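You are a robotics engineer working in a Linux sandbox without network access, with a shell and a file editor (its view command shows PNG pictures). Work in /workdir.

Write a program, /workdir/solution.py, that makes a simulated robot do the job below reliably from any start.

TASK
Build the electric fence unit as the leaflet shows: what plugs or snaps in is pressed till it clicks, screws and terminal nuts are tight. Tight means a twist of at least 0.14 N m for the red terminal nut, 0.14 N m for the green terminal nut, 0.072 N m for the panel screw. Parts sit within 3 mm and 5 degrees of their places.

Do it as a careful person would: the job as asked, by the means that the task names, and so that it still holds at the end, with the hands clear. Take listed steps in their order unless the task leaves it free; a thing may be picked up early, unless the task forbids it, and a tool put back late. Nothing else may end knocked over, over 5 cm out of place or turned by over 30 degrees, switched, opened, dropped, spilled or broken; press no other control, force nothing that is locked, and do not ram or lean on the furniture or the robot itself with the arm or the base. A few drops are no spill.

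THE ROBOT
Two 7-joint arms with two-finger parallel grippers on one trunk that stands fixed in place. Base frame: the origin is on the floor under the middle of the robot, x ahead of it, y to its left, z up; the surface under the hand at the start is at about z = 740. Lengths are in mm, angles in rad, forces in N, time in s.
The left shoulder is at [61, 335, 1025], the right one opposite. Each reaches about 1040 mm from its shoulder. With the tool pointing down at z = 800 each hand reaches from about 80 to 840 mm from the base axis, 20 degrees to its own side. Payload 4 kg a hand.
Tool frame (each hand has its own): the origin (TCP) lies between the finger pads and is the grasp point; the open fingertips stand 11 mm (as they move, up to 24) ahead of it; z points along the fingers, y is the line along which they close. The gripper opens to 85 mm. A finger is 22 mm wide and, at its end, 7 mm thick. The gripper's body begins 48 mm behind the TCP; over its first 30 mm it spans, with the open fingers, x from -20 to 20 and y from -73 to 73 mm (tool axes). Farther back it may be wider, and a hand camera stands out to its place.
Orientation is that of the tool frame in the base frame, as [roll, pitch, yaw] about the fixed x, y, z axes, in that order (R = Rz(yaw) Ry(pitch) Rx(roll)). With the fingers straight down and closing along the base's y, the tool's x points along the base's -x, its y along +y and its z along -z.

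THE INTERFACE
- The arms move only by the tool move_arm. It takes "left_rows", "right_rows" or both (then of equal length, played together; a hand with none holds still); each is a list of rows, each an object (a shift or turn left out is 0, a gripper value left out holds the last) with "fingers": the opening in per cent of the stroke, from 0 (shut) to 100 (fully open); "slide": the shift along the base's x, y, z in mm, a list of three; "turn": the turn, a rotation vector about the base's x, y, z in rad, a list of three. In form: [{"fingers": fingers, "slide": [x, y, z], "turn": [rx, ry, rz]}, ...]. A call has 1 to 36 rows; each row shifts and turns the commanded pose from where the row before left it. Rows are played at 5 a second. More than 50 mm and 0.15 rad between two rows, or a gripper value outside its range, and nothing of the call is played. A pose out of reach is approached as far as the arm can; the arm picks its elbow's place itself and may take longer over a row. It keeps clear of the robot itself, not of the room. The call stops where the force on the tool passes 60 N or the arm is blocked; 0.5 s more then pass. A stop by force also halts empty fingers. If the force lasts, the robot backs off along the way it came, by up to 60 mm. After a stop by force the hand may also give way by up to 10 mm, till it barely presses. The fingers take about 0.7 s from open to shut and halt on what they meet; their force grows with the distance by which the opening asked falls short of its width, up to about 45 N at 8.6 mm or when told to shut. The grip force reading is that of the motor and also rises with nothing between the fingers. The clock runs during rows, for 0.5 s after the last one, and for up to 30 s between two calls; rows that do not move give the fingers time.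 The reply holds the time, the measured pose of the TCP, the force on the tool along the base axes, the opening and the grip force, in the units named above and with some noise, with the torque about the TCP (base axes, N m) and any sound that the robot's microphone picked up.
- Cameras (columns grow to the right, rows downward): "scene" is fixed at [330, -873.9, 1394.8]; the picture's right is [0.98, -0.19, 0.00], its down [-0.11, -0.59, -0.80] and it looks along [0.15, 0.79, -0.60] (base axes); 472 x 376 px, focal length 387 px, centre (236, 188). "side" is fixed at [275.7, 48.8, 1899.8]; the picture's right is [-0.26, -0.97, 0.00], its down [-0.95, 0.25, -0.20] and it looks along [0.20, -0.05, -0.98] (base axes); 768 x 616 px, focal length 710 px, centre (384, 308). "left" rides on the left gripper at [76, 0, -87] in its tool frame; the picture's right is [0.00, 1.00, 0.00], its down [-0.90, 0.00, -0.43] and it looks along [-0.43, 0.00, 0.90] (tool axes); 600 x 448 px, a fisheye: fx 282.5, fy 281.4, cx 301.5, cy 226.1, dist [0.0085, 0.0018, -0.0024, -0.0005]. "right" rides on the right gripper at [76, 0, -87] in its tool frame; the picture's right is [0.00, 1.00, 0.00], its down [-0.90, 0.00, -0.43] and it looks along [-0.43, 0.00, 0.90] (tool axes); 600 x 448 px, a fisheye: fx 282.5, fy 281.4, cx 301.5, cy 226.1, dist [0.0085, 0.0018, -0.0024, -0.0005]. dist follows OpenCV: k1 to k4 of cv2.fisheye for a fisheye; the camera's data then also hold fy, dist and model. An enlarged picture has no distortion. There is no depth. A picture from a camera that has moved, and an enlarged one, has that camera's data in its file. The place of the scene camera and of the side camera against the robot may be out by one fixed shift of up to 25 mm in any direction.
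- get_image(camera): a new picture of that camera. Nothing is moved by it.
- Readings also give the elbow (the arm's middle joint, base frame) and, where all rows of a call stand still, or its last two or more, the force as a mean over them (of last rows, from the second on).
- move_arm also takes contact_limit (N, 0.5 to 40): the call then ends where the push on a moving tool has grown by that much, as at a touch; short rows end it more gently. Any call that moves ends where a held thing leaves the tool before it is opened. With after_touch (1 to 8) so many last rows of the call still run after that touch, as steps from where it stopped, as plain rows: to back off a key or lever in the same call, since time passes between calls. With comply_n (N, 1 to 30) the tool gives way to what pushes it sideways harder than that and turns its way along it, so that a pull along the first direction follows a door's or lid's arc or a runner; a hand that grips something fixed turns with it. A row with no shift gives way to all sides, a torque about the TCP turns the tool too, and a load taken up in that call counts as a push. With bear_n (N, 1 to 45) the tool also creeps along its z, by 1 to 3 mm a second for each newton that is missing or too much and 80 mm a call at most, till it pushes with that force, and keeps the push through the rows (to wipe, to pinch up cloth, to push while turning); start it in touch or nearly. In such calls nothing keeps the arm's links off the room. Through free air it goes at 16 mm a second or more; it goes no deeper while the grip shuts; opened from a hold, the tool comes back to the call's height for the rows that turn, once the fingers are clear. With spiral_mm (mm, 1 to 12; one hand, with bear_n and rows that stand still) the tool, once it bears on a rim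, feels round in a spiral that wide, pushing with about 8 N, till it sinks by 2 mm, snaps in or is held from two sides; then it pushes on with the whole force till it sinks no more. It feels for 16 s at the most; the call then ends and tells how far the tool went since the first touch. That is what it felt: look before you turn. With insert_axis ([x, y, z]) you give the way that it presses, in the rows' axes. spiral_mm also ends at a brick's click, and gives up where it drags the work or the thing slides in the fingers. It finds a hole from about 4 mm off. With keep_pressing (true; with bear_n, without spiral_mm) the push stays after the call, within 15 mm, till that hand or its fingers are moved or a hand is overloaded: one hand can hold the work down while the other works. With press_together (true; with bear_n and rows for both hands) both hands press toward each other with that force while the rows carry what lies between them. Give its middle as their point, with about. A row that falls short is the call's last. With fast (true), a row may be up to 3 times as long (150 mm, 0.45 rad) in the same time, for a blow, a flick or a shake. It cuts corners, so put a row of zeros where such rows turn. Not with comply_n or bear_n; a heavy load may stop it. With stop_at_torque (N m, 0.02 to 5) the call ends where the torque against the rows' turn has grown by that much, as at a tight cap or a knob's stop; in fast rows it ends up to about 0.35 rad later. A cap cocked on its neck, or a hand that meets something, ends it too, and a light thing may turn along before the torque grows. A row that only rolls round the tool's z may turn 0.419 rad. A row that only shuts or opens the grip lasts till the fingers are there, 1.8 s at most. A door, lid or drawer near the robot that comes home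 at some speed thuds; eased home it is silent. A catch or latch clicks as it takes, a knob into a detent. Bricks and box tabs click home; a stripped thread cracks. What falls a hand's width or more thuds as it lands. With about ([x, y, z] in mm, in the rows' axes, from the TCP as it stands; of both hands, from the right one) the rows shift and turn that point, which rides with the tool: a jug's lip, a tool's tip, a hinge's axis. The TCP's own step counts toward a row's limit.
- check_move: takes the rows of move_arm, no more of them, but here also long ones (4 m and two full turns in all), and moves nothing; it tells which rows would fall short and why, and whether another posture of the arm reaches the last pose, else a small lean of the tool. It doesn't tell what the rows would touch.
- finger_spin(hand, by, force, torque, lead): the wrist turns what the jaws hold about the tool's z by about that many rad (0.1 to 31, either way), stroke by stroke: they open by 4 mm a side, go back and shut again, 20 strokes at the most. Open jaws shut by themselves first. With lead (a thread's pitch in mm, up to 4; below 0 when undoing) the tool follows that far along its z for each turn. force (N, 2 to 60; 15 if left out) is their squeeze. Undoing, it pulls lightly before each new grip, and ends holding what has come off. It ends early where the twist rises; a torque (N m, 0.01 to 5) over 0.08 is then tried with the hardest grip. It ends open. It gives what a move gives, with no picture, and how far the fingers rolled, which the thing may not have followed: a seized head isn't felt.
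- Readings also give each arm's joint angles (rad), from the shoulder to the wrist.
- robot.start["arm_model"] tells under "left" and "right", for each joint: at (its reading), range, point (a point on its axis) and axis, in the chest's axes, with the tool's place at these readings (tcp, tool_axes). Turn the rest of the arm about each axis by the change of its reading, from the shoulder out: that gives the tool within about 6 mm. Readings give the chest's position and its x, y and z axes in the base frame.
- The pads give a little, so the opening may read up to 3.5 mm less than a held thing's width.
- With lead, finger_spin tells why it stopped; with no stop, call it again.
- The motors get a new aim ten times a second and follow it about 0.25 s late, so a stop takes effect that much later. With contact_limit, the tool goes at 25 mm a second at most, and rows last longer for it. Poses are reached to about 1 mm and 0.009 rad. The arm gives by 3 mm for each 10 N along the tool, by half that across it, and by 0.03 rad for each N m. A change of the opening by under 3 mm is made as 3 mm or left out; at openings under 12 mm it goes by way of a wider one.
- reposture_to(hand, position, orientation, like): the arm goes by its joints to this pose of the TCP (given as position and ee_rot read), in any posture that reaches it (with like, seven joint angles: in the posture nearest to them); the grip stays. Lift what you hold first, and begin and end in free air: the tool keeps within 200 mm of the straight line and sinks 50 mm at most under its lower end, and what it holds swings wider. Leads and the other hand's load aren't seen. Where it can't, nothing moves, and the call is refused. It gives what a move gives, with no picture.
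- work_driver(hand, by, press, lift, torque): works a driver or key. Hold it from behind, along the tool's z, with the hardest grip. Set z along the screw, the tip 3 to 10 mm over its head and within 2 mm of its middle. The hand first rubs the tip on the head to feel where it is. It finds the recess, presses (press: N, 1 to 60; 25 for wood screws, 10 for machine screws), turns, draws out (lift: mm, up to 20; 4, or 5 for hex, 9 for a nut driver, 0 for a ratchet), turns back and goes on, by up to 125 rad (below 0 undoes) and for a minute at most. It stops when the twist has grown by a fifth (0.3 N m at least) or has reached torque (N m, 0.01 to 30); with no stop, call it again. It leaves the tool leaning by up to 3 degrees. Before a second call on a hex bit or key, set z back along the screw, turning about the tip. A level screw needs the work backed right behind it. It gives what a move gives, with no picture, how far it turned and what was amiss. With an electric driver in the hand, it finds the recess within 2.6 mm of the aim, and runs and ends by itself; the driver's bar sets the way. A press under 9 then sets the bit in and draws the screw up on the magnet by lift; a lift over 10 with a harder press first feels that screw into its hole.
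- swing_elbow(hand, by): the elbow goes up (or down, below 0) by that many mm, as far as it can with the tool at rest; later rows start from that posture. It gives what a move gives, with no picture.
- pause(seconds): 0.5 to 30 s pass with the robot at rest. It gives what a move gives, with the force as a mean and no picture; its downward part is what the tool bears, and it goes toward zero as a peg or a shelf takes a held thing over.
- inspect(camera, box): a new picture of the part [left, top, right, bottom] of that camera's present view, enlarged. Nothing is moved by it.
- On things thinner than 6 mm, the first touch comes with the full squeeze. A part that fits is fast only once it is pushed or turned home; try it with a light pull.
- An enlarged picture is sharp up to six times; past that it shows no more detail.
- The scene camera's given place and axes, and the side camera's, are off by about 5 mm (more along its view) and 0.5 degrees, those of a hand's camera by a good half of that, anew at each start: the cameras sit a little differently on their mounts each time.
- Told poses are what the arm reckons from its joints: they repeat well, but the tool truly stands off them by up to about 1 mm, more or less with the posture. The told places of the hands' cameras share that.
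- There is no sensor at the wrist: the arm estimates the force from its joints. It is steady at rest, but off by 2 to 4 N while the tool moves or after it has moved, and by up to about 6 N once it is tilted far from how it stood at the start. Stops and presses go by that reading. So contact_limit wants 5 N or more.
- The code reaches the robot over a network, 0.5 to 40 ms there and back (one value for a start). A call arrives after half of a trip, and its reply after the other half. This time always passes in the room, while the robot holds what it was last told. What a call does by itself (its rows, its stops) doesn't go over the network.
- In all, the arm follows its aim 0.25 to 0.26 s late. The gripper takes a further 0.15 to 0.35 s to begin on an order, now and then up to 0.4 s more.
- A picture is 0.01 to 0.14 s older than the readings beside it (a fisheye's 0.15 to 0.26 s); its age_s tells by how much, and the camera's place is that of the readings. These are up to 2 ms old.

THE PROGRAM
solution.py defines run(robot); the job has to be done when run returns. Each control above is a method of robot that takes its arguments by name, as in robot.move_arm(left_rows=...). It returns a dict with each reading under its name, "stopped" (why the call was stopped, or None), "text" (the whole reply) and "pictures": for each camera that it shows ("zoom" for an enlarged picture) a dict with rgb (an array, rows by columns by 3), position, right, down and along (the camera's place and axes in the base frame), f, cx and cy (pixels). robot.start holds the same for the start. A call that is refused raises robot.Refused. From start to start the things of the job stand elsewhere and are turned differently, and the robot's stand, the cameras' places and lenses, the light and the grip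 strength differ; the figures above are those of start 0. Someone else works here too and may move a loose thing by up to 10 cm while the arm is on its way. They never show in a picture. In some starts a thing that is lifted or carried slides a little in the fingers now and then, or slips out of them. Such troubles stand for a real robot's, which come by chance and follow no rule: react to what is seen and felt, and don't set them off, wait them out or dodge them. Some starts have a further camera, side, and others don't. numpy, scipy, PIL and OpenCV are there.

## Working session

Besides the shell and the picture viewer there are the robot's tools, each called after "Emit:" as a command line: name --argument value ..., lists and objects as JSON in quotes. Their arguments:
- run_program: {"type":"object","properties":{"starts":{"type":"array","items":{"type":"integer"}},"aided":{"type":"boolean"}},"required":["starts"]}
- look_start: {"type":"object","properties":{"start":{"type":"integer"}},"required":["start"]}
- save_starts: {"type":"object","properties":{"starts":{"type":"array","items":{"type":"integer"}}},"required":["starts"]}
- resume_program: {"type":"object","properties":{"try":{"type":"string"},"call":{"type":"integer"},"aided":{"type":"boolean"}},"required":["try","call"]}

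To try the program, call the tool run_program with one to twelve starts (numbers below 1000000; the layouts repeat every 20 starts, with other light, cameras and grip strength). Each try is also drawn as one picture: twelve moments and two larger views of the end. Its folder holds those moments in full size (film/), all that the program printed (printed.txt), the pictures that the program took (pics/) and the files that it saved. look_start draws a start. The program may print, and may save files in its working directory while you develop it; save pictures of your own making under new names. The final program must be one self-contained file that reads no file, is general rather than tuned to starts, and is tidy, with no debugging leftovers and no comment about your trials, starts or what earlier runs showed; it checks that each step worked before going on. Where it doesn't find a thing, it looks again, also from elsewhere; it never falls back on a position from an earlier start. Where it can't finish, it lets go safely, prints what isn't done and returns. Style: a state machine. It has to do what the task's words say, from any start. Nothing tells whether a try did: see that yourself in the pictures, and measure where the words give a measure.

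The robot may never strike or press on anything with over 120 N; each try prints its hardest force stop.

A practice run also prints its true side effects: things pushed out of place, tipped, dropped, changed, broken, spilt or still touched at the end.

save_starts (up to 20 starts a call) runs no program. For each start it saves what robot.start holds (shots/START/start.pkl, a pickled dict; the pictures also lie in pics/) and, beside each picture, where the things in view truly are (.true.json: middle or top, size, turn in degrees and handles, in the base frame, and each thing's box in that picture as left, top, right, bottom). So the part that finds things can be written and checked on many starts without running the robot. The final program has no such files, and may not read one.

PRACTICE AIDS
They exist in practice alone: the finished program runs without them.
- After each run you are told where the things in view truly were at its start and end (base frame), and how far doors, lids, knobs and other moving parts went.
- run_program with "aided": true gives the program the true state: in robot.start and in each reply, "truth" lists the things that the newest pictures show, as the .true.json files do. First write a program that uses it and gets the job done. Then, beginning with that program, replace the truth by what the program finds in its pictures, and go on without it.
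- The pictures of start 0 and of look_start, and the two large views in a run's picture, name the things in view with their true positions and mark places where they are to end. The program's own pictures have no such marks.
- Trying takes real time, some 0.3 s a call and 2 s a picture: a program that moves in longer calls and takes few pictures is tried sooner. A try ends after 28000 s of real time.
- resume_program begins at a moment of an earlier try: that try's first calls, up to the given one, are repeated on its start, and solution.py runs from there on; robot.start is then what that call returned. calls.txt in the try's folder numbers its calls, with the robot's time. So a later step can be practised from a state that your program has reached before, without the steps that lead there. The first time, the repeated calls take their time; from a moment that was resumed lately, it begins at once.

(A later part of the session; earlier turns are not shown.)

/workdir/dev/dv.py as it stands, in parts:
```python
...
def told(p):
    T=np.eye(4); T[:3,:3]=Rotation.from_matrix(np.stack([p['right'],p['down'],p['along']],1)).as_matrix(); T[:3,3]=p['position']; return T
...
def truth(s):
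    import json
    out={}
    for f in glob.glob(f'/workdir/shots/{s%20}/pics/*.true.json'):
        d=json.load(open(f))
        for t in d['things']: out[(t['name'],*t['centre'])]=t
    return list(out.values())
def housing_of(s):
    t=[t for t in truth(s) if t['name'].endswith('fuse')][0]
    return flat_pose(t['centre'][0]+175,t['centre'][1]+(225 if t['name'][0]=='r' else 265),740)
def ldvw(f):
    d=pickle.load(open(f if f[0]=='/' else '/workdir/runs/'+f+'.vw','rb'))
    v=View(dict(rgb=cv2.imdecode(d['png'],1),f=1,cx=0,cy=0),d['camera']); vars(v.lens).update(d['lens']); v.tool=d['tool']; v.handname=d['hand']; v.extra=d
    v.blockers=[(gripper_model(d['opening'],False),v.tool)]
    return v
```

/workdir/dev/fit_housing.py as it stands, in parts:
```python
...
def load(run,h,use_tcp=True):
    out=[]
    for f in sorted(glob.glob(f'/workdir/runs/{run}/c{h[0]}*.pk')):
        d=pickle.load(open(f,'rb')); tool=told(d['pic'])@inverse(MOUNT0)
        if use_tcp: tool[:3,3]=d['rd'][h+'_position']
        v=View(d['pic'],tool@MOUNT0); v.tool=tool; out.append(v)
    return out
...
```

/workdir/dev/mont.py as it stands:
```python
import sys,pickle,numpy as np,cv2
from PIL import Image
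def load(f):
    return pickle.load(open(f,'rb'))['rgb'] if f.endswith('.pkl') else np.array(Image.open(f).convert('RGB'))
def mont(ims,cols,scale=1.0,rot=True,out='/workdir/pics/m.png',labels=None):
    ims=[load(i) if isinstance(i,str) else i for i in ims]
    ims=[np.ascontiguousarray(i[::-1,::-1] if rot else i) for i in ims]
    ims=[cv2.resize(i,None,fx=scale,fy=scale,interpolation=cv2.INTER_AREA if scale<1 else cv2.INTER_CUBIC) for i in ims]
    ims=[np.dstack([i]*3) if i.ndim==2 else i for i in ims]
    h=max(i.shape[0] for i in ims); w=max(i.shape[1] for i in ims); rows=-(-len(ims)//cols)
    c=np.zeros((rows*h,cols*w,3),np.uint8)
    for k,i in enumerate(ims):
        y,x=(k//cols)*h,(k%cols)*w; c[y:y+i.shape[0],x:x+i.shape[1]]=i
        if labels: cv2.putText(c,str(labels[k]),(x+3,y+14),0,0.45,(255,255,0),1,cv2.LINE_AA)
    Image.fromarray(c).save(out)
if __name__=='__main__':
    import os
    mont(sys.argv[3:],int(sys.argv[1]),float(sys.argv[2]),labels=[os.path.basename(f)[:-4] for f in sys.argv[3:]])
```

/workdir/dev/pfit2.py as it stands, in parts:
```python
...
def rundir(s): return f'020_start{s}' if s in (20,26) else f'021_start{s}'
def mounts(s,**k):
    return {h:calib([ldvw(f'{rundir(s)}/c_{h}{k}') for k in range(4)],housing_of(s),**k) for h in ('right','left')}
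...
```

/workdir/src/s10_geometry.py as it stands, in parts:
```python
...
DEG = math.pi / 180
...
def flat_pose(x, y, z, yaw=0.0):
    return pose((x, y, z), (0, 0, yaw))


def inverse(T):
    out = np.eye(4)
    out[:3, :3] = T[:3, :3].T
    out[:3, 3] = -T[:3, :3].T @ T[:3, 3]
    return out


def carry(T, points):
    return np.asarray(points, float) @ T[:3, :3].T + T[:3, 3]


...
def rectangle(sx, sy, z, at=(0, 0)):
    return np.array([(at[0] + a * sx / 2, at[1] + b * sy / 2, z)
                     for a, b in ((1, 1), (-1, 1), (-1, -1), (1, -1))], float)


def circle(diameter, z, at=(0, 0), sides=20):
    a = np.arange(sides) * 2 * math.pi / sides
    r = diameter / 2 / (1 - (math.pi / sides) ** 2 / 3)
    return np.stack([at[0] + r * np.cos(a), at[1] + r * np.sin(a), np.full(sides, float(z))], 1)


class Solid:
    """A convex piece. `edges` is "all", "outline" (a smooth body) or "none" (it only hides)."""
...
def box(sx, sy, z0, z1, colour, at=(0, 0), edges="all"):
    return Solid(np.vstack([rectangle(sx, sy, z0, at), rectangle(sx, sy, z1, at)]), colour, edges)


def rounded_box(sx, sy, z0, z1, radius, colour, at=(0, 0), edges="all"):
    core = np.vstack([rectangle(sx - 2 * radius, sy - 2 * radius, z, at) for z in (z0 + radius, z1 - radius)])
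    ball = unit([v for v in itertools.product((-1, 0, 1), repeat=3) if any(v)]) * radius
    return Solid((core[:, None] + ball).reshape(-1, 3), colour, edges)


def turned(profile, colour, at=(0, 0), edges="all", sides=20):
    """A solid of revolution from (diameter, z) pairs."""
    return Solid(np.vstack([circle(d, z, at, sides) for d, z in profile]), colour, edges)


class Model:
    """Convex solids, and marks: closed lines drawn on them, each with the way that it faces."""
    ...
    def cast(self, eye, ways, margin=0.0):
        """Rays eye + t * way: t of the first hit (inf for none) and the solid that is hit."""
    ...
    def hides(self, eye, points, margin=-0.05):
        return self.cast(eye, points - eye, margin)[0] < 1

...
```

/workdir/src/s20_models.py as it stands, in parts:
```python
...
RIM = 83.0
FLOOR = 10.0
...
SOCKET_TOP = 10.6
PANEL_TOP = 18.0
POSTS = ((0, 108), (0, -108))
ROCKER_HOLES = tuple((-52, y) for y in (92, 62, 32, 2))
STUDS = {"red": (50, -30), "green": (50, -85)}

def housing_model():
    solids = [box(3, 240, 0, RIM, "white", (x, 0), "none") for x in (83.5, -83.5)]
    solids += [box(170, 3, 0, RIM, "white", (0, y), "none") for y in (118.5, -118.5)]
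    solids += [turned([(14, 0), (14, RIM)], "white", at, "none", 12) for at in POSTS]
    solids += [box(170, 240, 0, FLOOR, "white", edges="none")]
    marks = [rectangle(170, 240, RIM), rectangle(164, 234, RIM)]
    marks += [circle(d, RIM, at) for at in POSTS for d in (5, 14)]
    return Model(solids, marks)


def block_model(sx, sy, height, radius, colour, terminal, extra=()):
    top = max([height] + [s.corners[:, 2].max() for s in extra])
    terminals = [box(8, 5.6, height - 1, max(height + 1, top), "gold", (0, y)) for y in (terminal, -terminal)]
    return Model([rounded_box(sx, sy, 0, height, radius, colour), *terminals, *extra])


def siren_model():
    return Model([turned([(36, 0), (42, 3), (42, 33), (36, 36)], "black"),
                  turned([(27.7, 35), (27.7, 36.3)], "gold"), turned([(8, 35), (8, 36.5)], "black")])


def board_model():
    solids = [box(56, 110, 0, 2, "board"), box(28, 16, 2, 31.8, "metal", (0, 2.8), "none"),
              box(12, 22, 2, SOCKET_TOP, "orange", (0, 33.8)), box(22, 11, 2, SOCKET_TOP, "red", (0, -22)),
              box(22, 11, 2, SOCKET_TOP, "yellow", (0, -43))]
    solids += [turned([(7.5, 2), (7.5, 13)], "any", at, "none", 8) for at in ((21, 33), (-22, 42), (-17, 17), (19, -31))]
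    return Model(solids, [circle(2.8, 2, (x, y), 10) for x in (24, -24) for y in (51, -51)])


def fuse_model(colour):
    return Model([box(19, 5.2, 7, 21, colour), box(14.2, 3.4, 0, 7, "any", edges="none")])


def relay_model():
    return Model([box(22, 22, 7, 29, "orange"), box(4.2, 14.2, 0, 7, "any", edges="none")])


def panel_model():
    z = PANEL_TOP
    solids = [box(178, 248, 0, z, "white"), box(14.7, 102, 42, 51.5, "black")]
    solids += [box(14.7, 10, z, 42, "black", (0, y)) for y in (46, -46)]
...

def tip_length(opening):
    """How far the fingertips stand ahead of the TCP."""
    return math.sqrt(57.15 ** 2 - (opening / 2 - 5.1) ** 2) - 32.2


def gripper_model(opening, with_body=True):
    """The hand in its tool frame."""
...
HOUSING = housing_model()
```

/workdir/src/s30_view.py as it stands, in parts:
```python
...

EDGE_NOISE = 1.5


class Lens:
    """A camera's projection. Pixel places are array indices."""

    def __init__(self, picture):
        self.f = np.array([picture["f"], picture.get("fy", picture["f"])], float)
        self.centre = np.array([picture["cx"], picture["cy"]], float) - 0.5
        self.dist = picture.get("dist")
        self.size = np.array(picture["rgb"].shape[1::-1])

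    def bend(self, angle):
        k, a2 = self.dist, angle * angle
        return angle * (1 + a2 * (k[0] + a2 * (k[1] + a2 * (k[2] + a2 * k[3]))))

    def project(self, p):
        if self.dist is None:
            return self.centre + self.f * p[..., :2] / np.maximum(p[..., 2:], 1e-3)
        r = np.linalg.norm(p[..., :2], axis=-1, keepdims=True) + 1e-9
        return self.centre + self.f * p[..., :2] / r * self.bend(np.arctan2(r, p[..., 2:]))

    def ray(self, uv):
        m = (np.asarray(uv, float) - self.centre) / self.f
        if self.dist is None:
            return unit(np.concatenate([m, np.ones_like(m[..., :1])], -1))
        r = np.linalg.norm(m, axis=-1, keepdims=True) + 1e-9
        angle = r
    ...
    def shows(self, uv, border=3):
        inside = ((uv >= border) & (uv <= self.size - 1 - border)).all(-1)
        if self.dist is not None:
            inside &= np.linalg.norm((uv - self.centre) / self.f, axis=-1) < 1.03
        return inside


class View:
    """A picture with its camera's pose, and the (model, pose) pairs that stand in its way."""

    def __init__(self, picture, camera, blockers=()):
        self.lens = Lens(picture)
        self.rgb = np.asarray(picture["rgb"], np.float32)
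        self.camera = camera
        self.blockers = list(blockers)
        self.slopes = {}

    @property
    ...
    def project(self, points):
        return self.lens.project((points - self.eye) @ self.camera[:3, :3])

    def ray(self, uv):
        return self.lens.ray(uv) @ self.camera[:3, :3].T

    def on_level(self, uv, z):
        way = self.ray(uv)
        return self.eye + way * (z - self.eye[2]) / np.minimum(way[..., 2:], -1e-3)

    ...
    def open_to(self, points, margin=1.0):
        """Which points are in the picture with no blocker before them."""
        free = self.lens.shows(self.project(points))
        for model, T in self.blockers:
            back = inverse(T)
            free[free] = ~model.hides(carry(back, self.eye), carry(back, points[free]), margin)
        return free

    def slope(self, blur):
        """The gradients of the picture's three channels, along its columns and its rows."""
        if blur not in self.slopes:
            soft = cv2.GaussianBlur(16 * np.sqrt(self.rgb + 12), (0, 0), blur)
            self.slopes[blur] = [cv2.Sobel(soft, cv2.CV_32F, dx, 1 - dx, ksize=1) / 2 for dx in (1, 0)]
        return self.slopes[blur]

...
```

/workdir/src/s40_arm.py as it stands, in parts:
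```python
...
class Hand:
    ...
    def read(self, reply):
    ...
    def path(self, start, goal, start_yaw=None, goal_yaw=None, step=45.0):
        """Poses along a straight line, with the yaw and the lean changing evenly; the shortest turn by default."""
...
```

View /workdir/pics/m.png

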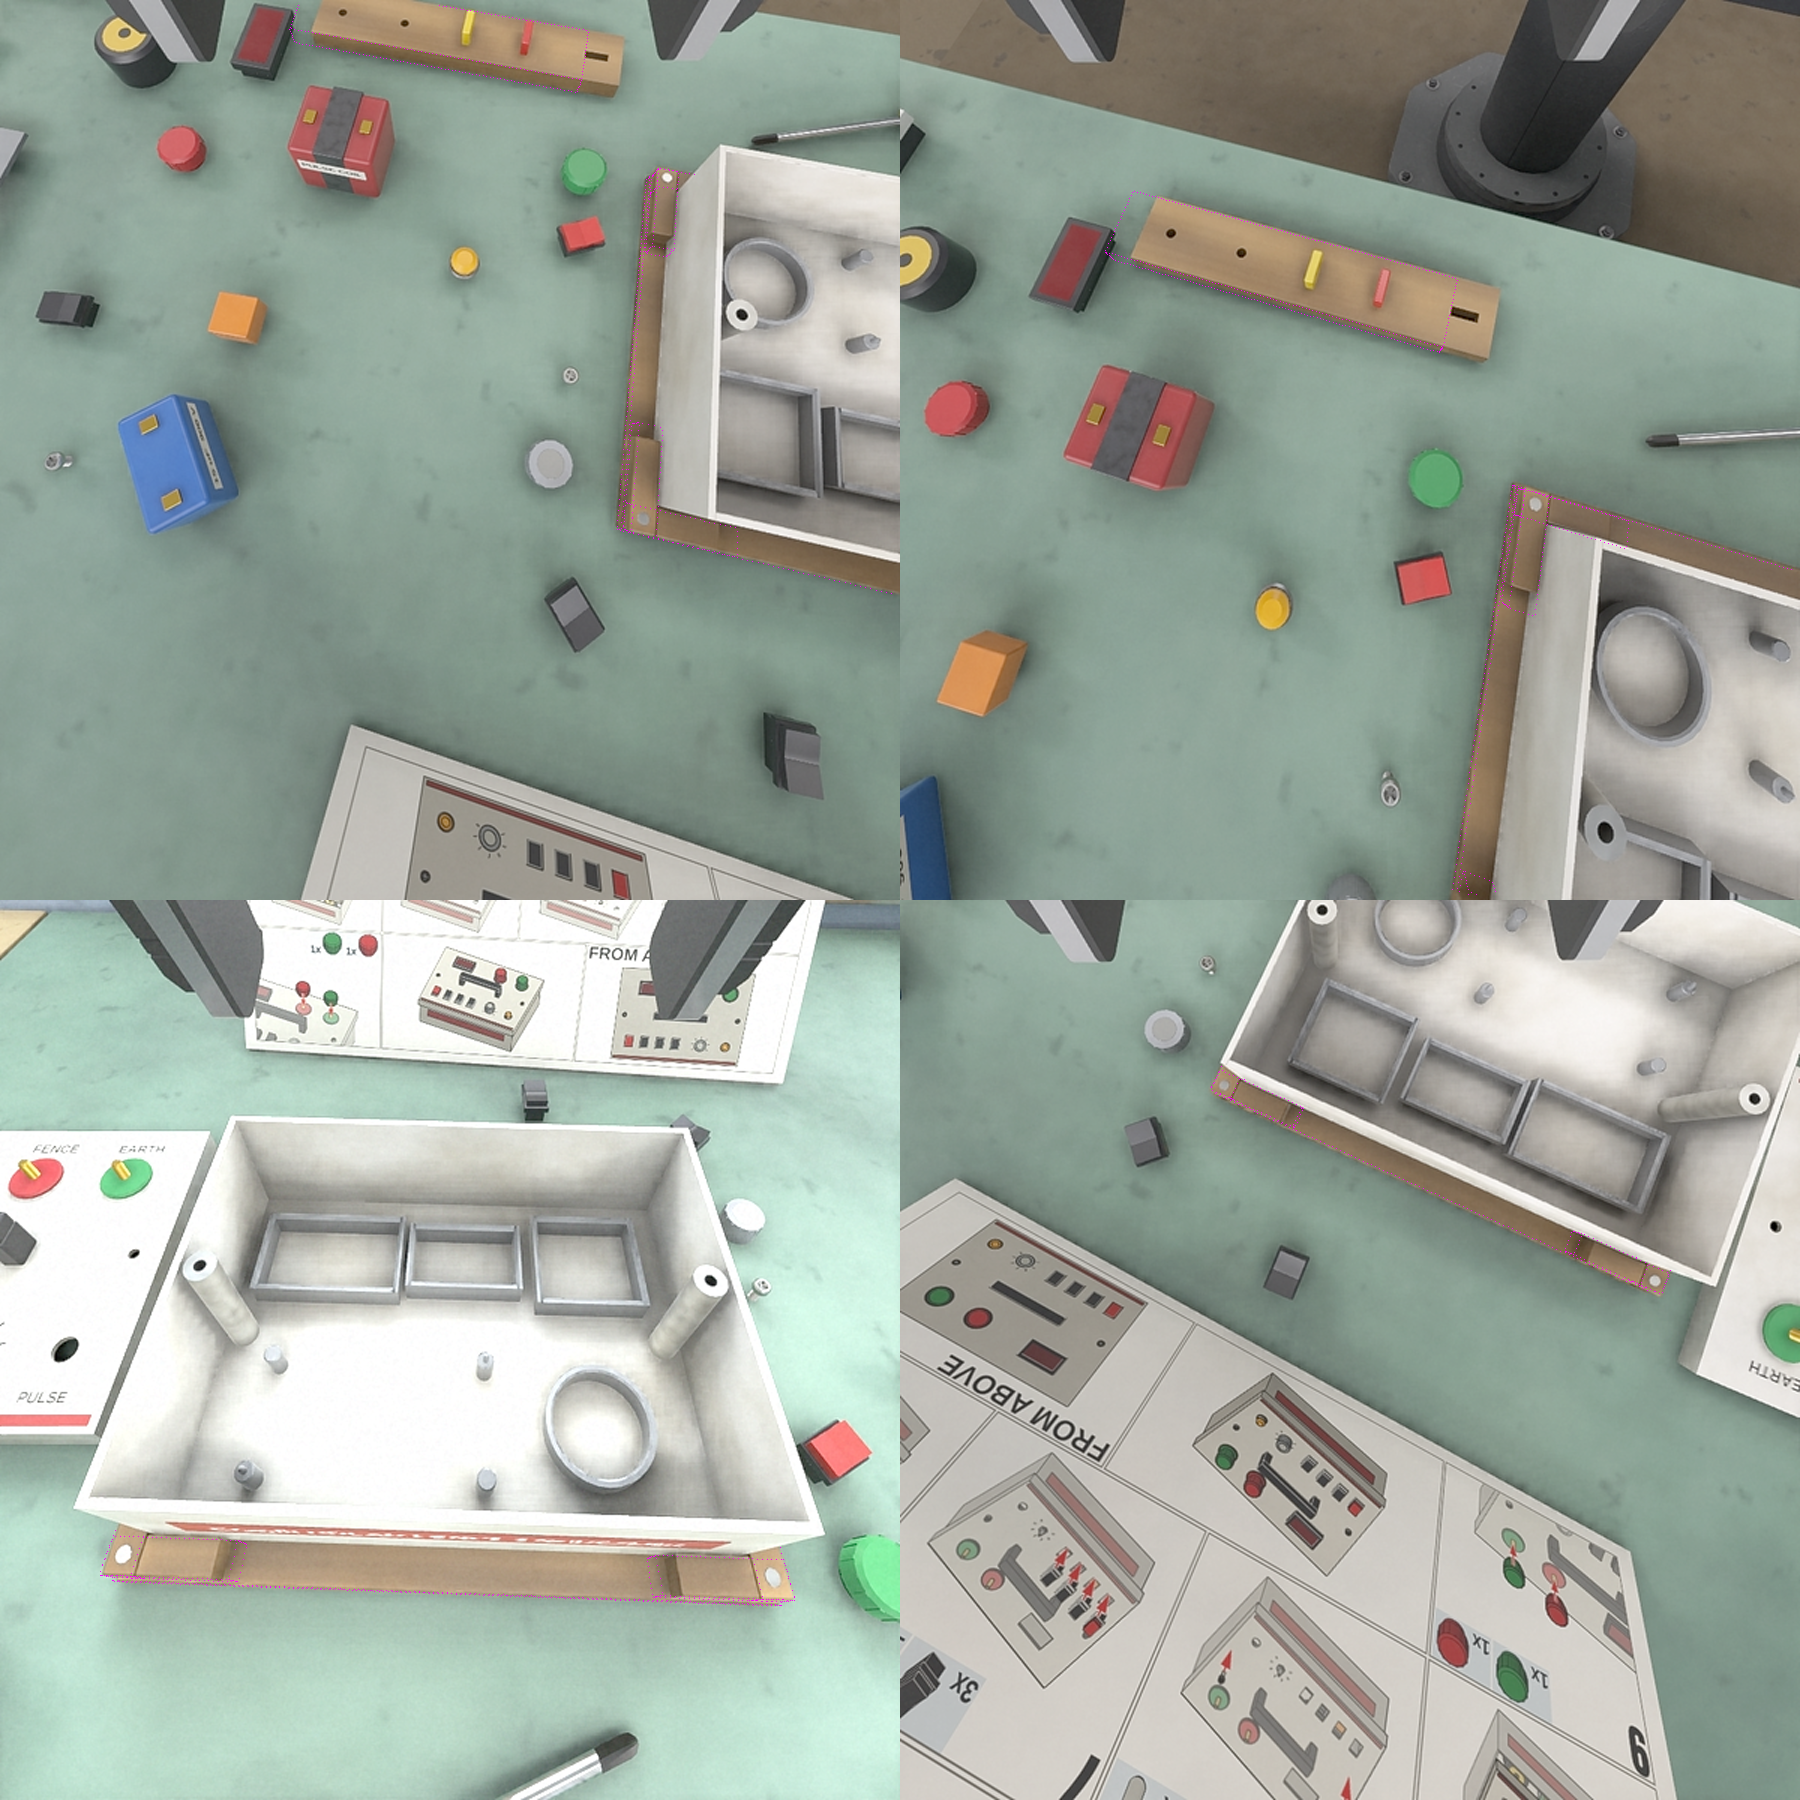

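```bash
cd /workdir; python3 - <<'EOF'
s=open('src/s20_models.py').read()
a=s.index('def housing_model'); b=s.index('def tip_length')
s=s[:a]+'''def housing_model():
    solids = [box(3, 240, 0, RIM, "white", (x, 0), "none") for x in (83.5, -83.5)]
    solids += [box(170, 3, 0, RIM, "white", (0, y), "none") for y in (118.5, -118.5)]
    solids += [turned([(14, 0), (14, RIM)], "white", at, "none", 12) for at in POSTS]
    solids += [box(170, 240, 0, FLOOR, "white", edges="none"), box(198, 268, 0, 8, "wood", edges="none")]
    for a, b in itertools.product((1, -1), repeat=2):
        solids += [box(13, 46, 8, 22, "wood", (a * 92, b * 111), "none"), box(46, 13, 8, 22, "wood", (a * 76, b * 127), "none")]
    marks = [rectangle(170, 240, RIM), rectangle(164, 234, RIM)]
    marks += [circle(d, RIM, at) for at in POSTS for d in (5, 14)]
    return Model(solids, marks)


def block_model(sx, sy, height, radius, colour, terminal, label, extra=()):
    terminals = [box(8, 6, height - 1, height + 1.6, "gold", (0, y)) for y in (terminal, -terminal)]
    labels = [box(0.2, 0.8 * sy, label, label + 11, "any", (x, 0)) for x in (sx / 2, -sx / 2)]
    return Model([rounded_box(sx, sy, 0, height, radius, colour, edges="outline"), *terminals, *labels, *extra])


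def siren_model():
    return Model([turned([(39.6, 0), (41.8, 1.2), (41.8, 32.9), (35.6, 36)], "black"),
                  turned([(27.7, 35), (27.7, 36.3)], "yellow"), turned([(8, 35), (8, 36.4)], "black")])


def board_model():
    solids = [box(56, 110, 0, 2, "green"), box(28, 16, 2, 31.5, "metal", (0, 2.9)),
              box(12, 22, 2, SOCKET_TOP, "orange", (0, 33.9)), box(22, 11, 2, SOCKET_TOP, "red", (0, -22)),
              box(22, 11, 2, SOCKET_TOP, "yellow", (0, -43))]
    solids += [turned([(7.5, 2), (7.5, 13)], "any", at, "none", 8) for at in ((21, 33), (-22, 42), (-17, 17), (19, -31))]
    return Model(solids, [circle(2.8, 2, (x, y), 10) for x in (24, -24) for y in (51, -51)])


def plug(sx, sy, height, colour, edges="all"):
    """A plug's foot, with its chamfer."""
    return Solid(np.vstack([rectangle(sx - 2.4, sy - 2.4, 0), rectangle(sx, sy, 1.2), rectangle(sx, sy, height)]), colour, edges)


def fuse_model(colour):
    return Model([rounded_box(19, 5, 7, 21, 0.8, colour), plug(14.2, 3.4, 7, "any", "none")])


def relay_model(blade_edges="none"):
    return Model([rounded_box(22, 22, 7, 29, 0.9, "orange"), plug(4.2, 14.2, 7, "any", blade_edges)])


def panel_model():
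    z = PANEL_TOP
    solids = [box(178, 248, 0, z, "white"), rounded_box(16, 102, 42, 52, 1.5, "black", edges="outline")]
    solids += [box(15, 10, z, 43, "black", (0, y), "none") for y in (46, -46)]
    solids += [box(5, 236, z - 1, z + 0.1, "red", (-83, 0), "none")]
    solids += [turned([(29.7, z), (29.7, z + 2)], colour, at) for colour, at in STUDS.items()]
    solids += [turned([(6, z), (6, 38)], "any", at, "none", 8) for at in (*STUDS.values(), (-52, -46))]
    marks = [rectangle(19.8, 13.8, z, at) for at in ROCKER_HOLES] + [circle(5.6, z, at, 12) for at in POSTS]
    return Model(solids, marks + [rectangle(22.4, 44.4, z, (52, 62)), circle(12.4, z, (-52, -94))])


def screw_model():
    return Model([turned([(3.6, 0), (4.8, 0.7), (4.8, 12)], "metal", sides=12),
                  turned([(9, 12), (9, 14.4), (7.2, 16)], "metal", sides=12)])


def rocker_model(colour):
    halves = [Solid([(x, y, z) for y in (7.2, -7.2) for x, z in ((0, 17), (0, 21.2), (end, 17), (end, 23.7))], colour)
              for end in (10.5, -10.5)]
    return Model([plug(19.2, 13.2, 13, "black"), rounded_box(24, 18, 13, 17.7, 0.7, "black"), *halves])


def knob_model():
    return Model([turned([(22.5, 0), (21.8, 16.2)], "grey"), turned([(13.8, 16), (13.8, 16.8)], "grey")])


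def lamp_model():
    return Model([turned([(9.6, 0), (12, 1.2), (12, 11)], "black"),
                  turned([(15, 11), (18, 12.2), (18, 13.8), (15, 15)], "metal"),
                  turned([(11, 15), (15, 17.5), (15, 22), (9, 25)], "amber")])


def display_model():
    return Model([plug(22, 44, 12, "black"), rounded_box(28, 50, 12, 20.3, 0.8, "black"), box(19.2, 42, 19, 20.8, "red")])


def nut_model(colour):
    return Model([turned([(19.8, 0), (19.8, 4.5)], colour),
                  turned([(19.8, 4.5), (25.8, 7), (25.8, 19), (21.8, 21)], colour)])


'''+s[b:]
open('src/s20_models.py','w').write(s)
EOF
cat > dev/kinds.py <<'EOF'
from pfit2 import *
MM=pickle.load(open('/workdir/dev/mounts.pk','rb'))
def survey(s):
    vs=[ldvw(f) for f in sorted(glob.glob(f'/workdir/runs/{rundir(s)}/s_*.vw'))]
    for v in vs: v.camera=v.tool@MM[s][v.handname][1]
    return vs
KM={'battery pack':block_model(38,70,54,6,'green',23,31.2),'pulse capacitor':block_model(30,54,48,3.6,'blue',17.8,27),'pulse transformer':block_model(44,50,52.7,3,'red',16.5,29.8,[box(44.1,17.6,0,53.9,'black')]),
 'round siren':siren_model(),'control board':board_model(),'fence unit panel':panel_model(),'plug-in relay':relay_model(),'red fuse':fuse_model('red'),'yellow fuse':fuse_model('yellow'),'panel screw':screw_model(),
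 'rocker switch':rocker_model('any'),'voltage display':display_model(),'pulse lamp':lamp_model()}
def true_things(s):
    return [(t['name'],flat_pose(*t['centre'][:2],t['foot_top_z'][0],(t['yaw']+90)*DEG)) for t in truth(s)]
EOF
cat > /tmp/b.py <<'EOF'
import sys; sys.path.insert(0,'/workdir/dev')
from kinds import *
import collections
st=collections.defaultdict(list)
for s in range(20,31):
    tt=true_things(s); line=[]
    for v in survey(s):
        px=v.rgb[::6,::6].reshape(-1,3); hsv=cv2.cvtColor(px[None]/255,cv2.COLOR_RGB2HSV)[0]
        m=(hsv[:,0]>90)&(hsv[:,0]<190)&(hsv[:,1]>.1)&(hsv[:,1]<.42)
        tab=np.median(px[m],0); line.append(tab)
        bal=v.rgb*np.array([112,150,130])/tab
        st['table'].append(px[m][::20]*np.array([112,150,130])/tab)
        for n,T in tt:
            mod=KM[n]; uv=v.project(carry(T,mod.corners))
            if not v.open_to(carry(T,mod.corners)).all(): continue
            lo,hi=uv.min(0).astype(int),uv.max(0).astype(int); g=np.stack(np.meshgrid(np.arange(lo[0],hi[0],1+(hi-lo).max()//60),np.arange(lo[1],hi[1],1+(hi-lo).max()//60)),-1).reshape(-1,2)
            B=inverse(T); rs=[mod.cast(carry(B,v.eye),v.ray(g+d)@B[:3,:3].T) for d in ((1.2,0),(-1.2,0),(0,1.2),(0,-1.2))]
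            ok=np.all([np.isfinite(t)&(k==rs[0][1]) for t,k in rs],0)&~HOUSING.hides(carry(inverse(housing_of(s)),v.eye),carry(inverse(housing_of(s)),v.on_level(g,750)))
            for k in set(rs[0][1][ok]):
                q=g[ok&(rs[0][1]==k)]; st[n+':'+mod.solids[k].colour].append(bal[q[:,1],q[:,0]])
    line=np.array(line); print(s,'L',line[:6].min(0),line[:6].max(0),'R',line[6:].min(0),line[6:].max(0))
for k in sorted(st):
    a=np.vstack(st[k]).astype(np.float32); hsv=cv2.cvtColor(a[None]/255,cv2.COLOR_RGB2HSV)[0]; hsv[:,0]=(hsv[:,0]+60)%360-60
    print(f'{k:28s}',len(a),'H',np.percentile(hsv[:,0],[5,50,95]).round(),'S',np.percentile(hsv[:,1],[5,50,95]).round(2),'V',np.percentile(hsv[:,2],[5,50,95]).round(2))
EOF
python3 /tmp/b.py
```

```text
20 L [ 92. 115.  99.] [106. 132. 112.] R [100. 121. 103.] [128. 155. 133.]
21 L [63. 77. 66.] [ 88. 106.  90.] R [ 89. 106.  88.] [132. 156. 131.]
22 L [74. 91. 81.] [ 85. 105.  94.] R [ 81. 105.  97.] [101. 132. 121.]
23 L [ 91. 112. 100.] [110. 134. 118.] R [ 97. 120. 107.] [121. 148. 131.]
24 L [ 89. 106.  89.] [115. 136. 114.] R [ 88. 105.  90.] [119. 144. 123.]
25 L [ 87. 107.  95.] [108. 130. 113.] R [103. 125. 109.] [124. 151. 135.]
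26 L [126. 160. 144.] [151. 192. 171.] R [ 97.  120.  105.5] [111. 136. 124.]
27 L [ 82. 105.  94.] [ 95. 123. 111.] R [104. 130. 113.] [132. 160. 139.]Traceback (most recent call last):
  File "/tmp/b.py", line 14, in <module>
    mod=KM[n]; uv=v.project(carry(T,mod.corners))
        ~~^^^
KeyError: 'rate knob'
```

```bash
cd /workdir; cat > /tmp/c.py <<'EOF'
import sys; sys.path.insert(0,'/workdir/dev')
from dv import *
import collections
print(collections.Counter(t['name'] for s in range(20) for t in truth(s)))
EOF
python3 /tmp/c.py; sed -i "s/'pulse lamp':lamp_model()}/'pulse lamp':lamp_model(),'rate knob':knob_model(),'red terminal nut':nut_model('red'),'green terminal nut':nut_model('green')}/" dev/kinds.py; python3 /tmp/b.py | tail -38
```

```text
Counter({'rocker switch': 80, 'panel screw': 31, 'battery pack': 20, 'pulse capacitor': 20, 'pulse transformer': 20, 'round siren': 20, 'control board': 20, 'fence unit panel': 20, 'plug-in relay': 20, 'red fuse': 20, 'yellow fuse': 20, 'voltage display': 20, 'pulse lamp': 8, 'rate knob': 1})
battery pack:any             496 H [ 92. 121. 138.] S [0.08 0.12 0.29] V [0.31 0.6  0.88]
battery pack:gold            726 H [46. 50. 75.] S [0.43 0.65 0.74] V [0.54 0.86 1.17]
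battery pack:green           30381 H [132. 136. 139.] S [0.41 0.55 0.66] V [0.39 0.69 0.81]
control board:any            837 H [103. 141. 209.] S [0.05 0.12 0.65] V [0.11 0.55 1.19]
control board:green          13826 H [103. 128. 135.] S [0.22 0.37 0.51] V [0.28 0.43 0.64]
control board:metal          3198 H [ 96. 140. 180.] S [0.06 0.18 0.51] V [0.07 0.33 1.06]
control board:orange         1128 H [23. 27. 44.] S [0.5  0.65 1.  ] V [0.18 0.68 0.95]
control board:red            1087 H [ 1.  4. 17.] S [0.5  0.65 1.  ] V [0.19 0.61 0.82]
control board:yellow         1133 H [47. 53. 63.] S [0.56 0.72 1.  ] V [0.19 0.76 1.05]
fence unit panel:any         49 H [ 32.  64. 122.] S [0.06 0.56 0.8 ] V [0.42 0.66 1.06]
fence unit panel:black       802 H [103. 160. 195.] S [0.03 0.06 0.1 ] V [0.22 0.34 0.44]
fence unit panel:green       263 H [127. 135. 136.] S [0.42 0.55 0.6 ] V [0.51 0.64 0.73]
fence unit panel:red         580 H [-1.  2. 12.] S [0.27 0.58 0.64] V [0.62 0.75 0.87]
fence unit panel:white       16559 H [ 85. 110. 140.] S [0.04 0.07 0.16] V [0.38 0.97 1.15]
panel screw:metal            4575 H [100. 140. 164.] S [0.06 0.09 0.19] V [0.34 0.57 0.95]
plug-in relay:orange         36495 H [27. 29. 35.] S [0.5  0.69 0.77] V [0.52 0.9  1.06]
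pulse capacitor:any          547 H [ 80. 146. 214.] S [0.07 0.1  0.55] V [0.36 0.58 0.82]
pulse capacitor:blue         26482 H [211. 217. 219.] S [0.5  0.66 0.72] V [0.44 0.79 0.9 ]
pulse capacitor:gold         1108 H [ 44.  47. 216.] S [0.16 0.64 0.73] V [0.49 0.65 0.98]
pulse lamp:amber             5230 H [41. 44. 57.] S [0.42 0.76 0.88] V [0.66 0.89 1.01]
pulse lamp:black             128 H [ 72. 135. 151.] S [0.1  0.24 0.45] V [0.06 0.13 0.5 ]
pulse lamp:metal             890 H [ 39.  60. 155.] S [0.08 0.19 0.87] V [0.18 0.42 0.96]
pulse transformer:any        500 H [ 44. 118. 153.] S [0.05 0.09 0.14] V [0.39 0.7  1.  ]
pulse transformer:black      12638 H [ 16. 171. 200.] S [0.04 0.08 0.2 ] V [0.24 0.31 0.42]
pulse transformer:gold       1063 H [33. 46. 49.] S [0.56 0.71 0.76] V [0.52 0.64 0.99]
pulse transformer:red        23709 H [-1.  2. 12.] S [0.41 0.58 0.64] V [0.38 0.63 0.76]
rate knob:grey               834 H [103. 172. 188.] S [0.07 0.1  0.16] V [0.37 0.74 0.83]
red fuse:any                 372 H [17. 28. 35.] S [0.46 0.54 0.71] V [0.41 0.47 0.59]
red fuse:red                 7090 H [ 2.  6. 12.] S [0.52 0.68 0.86] V [0.42 0.73 0.91]
rocker switch:any            72269 H [  1. 172. 206.] S [0.05 0.11 0.72] V [0.22 0.33 0.87]
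rocker switch:black          12564 H [  4. 153. 182.] S [0.09 0.2  0.5 ] V [0.1  0.16 0.35]
round siren:black            25344 H [ 51. 157. 198.] S [0.05 0.14 0.43] V [0.15 0.25 0.41]
round siren:yellow           13417 H [49. 50. 53.] S [0.55 0.68 0.73] V [0.79 0.89 1.02]
table                        38179 H [141. 148. 154.] S [0.22 0.25 0.28] V [0.35 0.59 0.71]
voltage display:black        9241 H [ -2. 154. 199.] S [0.03 0.1  0.28] V [0.14 0.26 0.39]
voltage display:red          14264 H [-2.  0. 12.] S [0.21 0.61 0.67] V [0.4  0.46 0.71]
yellow fuse:any              127 H [38. 41. 47.] S [0.5  0.62 0.77] V [0.38 0.45 0.56]
yellow fuse:yellow           5389 H [49. 54. 68.] S [0.54 0.7  0.94] V [0.53 0.89 1.01]
```

```bash
cd /workdir; cat > /tmp/c.py <<'EOF'
import sys; sys.path.insert(0,'/workdir/dev')
from dv import *
d=pickle.load(open('/workdir/shots/13/start.pkl','rb'))
ims=[]
for c in ('scene','side'):
    p=d['pictures'][c]; v=View(p,told(p)); im=cv2.resize(p['rgb'],None,fx=760/p['rgb'].shape[1],fy=760/p['rgb'].shape[1]); ims.append(im); print(c,v.eye,p['rgb'].shape)
mont(ims,2,1,rot=False)
EOF
python3 /tmp/c.py
```

```text
scene [  77.3 -774.  1394.7] (376, 472, 3)
side [ 579.8  192.1 2224.7] (616, 768, 3)
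```

View /workdir/pics/m.png

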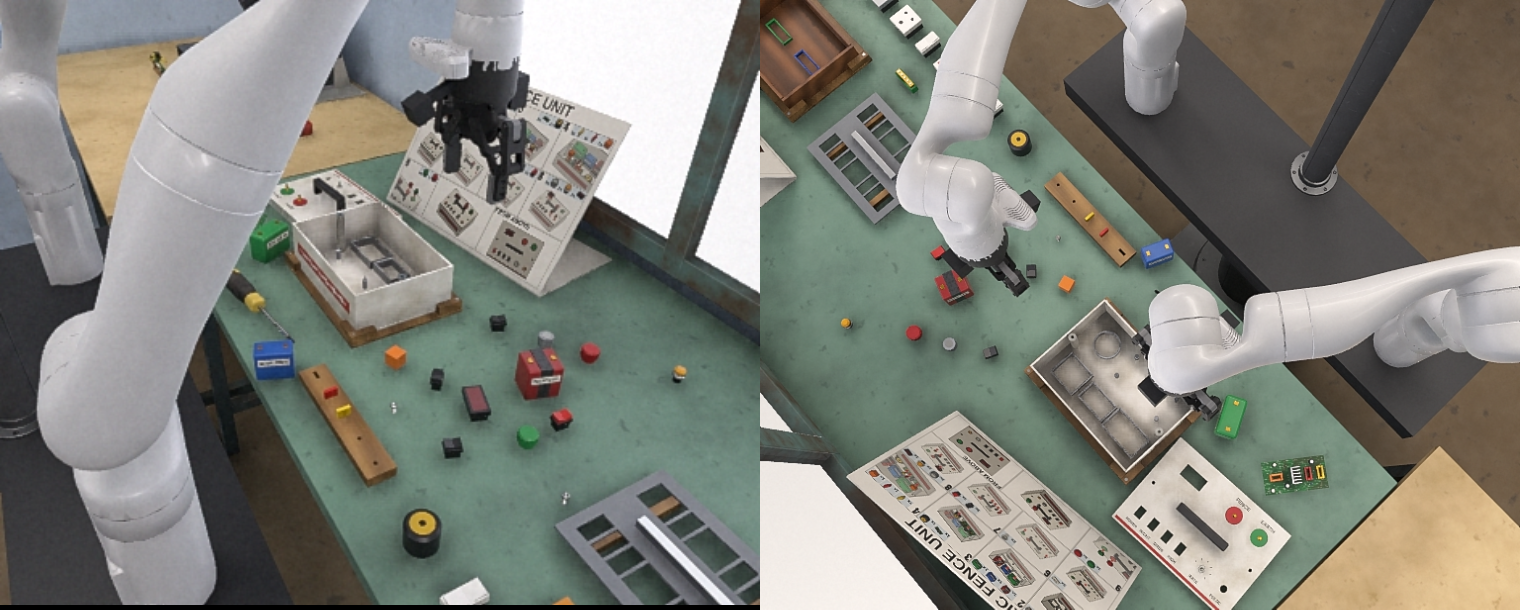

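```bash
cd /workdir; cat > /tmp/c.py <<'EOF'
import sys; sys.path.insert(0,'/workdir/dev')
from dv import *
d=pickle.load(open('/workdir/shots/13/start.pkl','rb'))
a,b=[View(d['pictures'][c],told(d['pictures'][c])) for c in ('scene','side')]
def tri(ua,ub):
    ra,rb=a.ray(np.array(ua)*472/760),b.ray((np.array(ub)-(760,0))*768/760)
    t=np.linalg.lstsq(np.stack([ra,-rb],1),b.eye-a.eye,rcond=None)[0]; return a.eye+t[0]*ra,b.eye+t[1]*rb
print('top',tri((630,123),(848,476))); print('foot',tri((540,295),(958,411))); print('foot2',b.on_level((np.array((1143,571))-(760,0))*768/760,740))
print('back',a.on_level(np.array((611,259))*472/760,740),'wall',a.on_level(np.array((700,300))*472/760,740),'front',a.on_level(np.array((300,485))*472/760,740))
EOF
python3 /tmp/c.py
```

```text
top (array([ 870.4 ,  -95.85, 1015.55]), array([ 874.2 ,  -99.3 , 1017.31]))
foot (array([ 725.37, -119.45,  755.94]), array([ 726.13, -120.01,  756.13]))
foot2 [669.21 298.58 740.  ]
back [928.35 -75.16 740.  ] wall [ 969.12 -240.09  740.  ] front [ 231.93 -277.64  740.  ]
```

```bash
cd /workdir
python3 - <<'EOF'
s=open('src/s30_view.py').read()
s=s.replace('''EDGE_NOISE = 1.5
''','''EDGE_NOISE = 1.5
TABLE_RGB = np.array([119, 150, 135], np.float32) / 255
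# Ranges of hue, saturation and value, once the picture is balanced on the table's green.
COLOURS = {
    "table": [(120, 175, 0.125, 0.32, 0.2, 9)],
    "wood": [(15, 52, 0.17, 0.58, 0.15, 9)],
    "red": [(-25, 16, 0.33, 1, 0.15, 9)],
    "orange": [(16, 38, 0.57, 1, 0.35, 9), (16, 38, 0.4, 1, 1.0, 9)],
    "amber": [(33, 52, 0.58, 1, 0.4, 9)],
    "gold": [(30, 60, 0.4, 1, 0.3, 9)],
    "yellow": [(43, 66, 0.48, 1, 0.4, 9)],
    "green": [(95, 148, 0.32, 1, 0.2, 9)],
    "blue": [(200, 235, 0.4, 1, 0.2, 9)],
    "black": [(-60, 300, 0, 0.16, 0, 0.46), (-60, 300, 0, 0.5, 0, 0.22)],
    "grey": [(-60, 300, 0, 0.125, 0.42, 9)],
    "white": [(-60, 300, 0, 0.125, 0.3, 9)],
    "metal": [(-60, 300, 0, 0.135, 0, 9)],
}


def table_colour(rgb):
    """The table's colour in a picture, or None where too little of it shows."""
    pixels = rgb[::4, ::4].reshape(1, -1, 3).astype(np.float32) / 255
    hue, saturation, value = cv2.cvtColor(pixels, cv2.COLOR_RGB2HSV)[0].T
    green = (hue > 95) & (hue < 185) & (saturation > 0.115) & (saturation < 0.34) & (value > 0.15)
    return np.median(pixels[0, green], 0) if green.mean() > 0.15 else None
''')
s=s.replace('''    def __init__(self, picture, camera, blockers=()):
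        self.lens = Lens(picture)
        self.rgb = np.asarray(picture["rgb"], np.float32)
        self.camera = camera
        self.blockers = list(blockers)
        self.slopes = {}
''','''    def __init__(self, picture, camera, blockers=(), table_rgb=TABLE_RGB):
        self.lens = Lens(picture)
        self.rgb = np.asarray(picture["rgb"], np.uint8)
        self.camera = camera
        self.blockers = list(blockers)
        self.table_rgb = table_rgb
        self.slopes, self.masks = {}, {}
''')
s=s.replace('''    def slope(self, blur):''','''    def mask(self, colour):
        """Which pixels have this colour."""
        if not self.masks:
            balanced = cv2.GaussianBlur(self.rgb.astype(np.float32), (0, 0), 0.7) * (TABLE_RGB / self.table_rgb / 255)
            hue, saturation, value = cv2.split(cv2.cvtColor(balanced, cv2.COLOR_RGB2HSV))
            hsv = cv2.merge([(hue + 60) % 360 - 60, saturation, value])
            for name, ranges in COLOURS.items():
                self.masks[name] = np.any([cv2.inRange(hsv, r[::2], r[1::2]) for r in ranges], 0)
        return self.masks[colour]

    def has_colour(self, colour, uv):
        column, row = np.moveaxis(np.clip(np.round(uv), 0, self.lens.size - 1).astype(int), -1, 0)
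        return self.mask(colour)[row, column]

    def slope(self, blur):''')
s=s.replace("16 * np.sqrt(self.rgb + 12)","16 * np.sqrt(self.rgb.astype(np.float32) + 12)")
open('src/s30_view.py','w').write(s)
s=open('dev/dv.py').read()
s=s.replace("    v.blockers=[(gripper_model(d['opening'],False),v.tool)]","    v.blockers=[(gripper_model(d['opening'],False),v.tool)]\n    t=table_colour(v.rgb)\n    if t is not None: v.table_rgb=t")
s+='''
PAL={'table':(0,70,50),'wood':(110,80,40),'metal':(120,120,200),'white':(200,200,200),'grey':(255,255,255),'black':(0,0,0),'red':(255,0,0),'gold':(150,150,0),'orange':(255,120,0),'amber':(255,190,0),'yellow':(255,255,0),'green':(0,255,0),'blue':(0,80,255)}
def classes(v):
    im=np.zeros_like(v.rgb); im[:]=(255,0,255)
    for k in ('wood','metal','white','grey','black','table','red','gold','orange','amber','yellow','green','blue'): im[v.mask(k)]=PAL[k]
    return im
'''
open('dev/dv.py','w').write(s)
EOF
cat > /tmp/c.py <<'EOF'
import sys; sys.path.insert(0,'/workdir/dev')
from kinds import *
ims=[]
for s,n in ((26,'s_right5'),(21,'s_right5'),(22,'s_right1'),(24,'s_right0'),(26,'s_left0'),(21,'s_left3')):
    v=ldvw(f'{rundir(s)}/{n}'); ims+=[v.rgb,classes(v)]
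mont(ims,4,.7)
EOF
python3 /tmp/c.py
```

```text
(no output)
```

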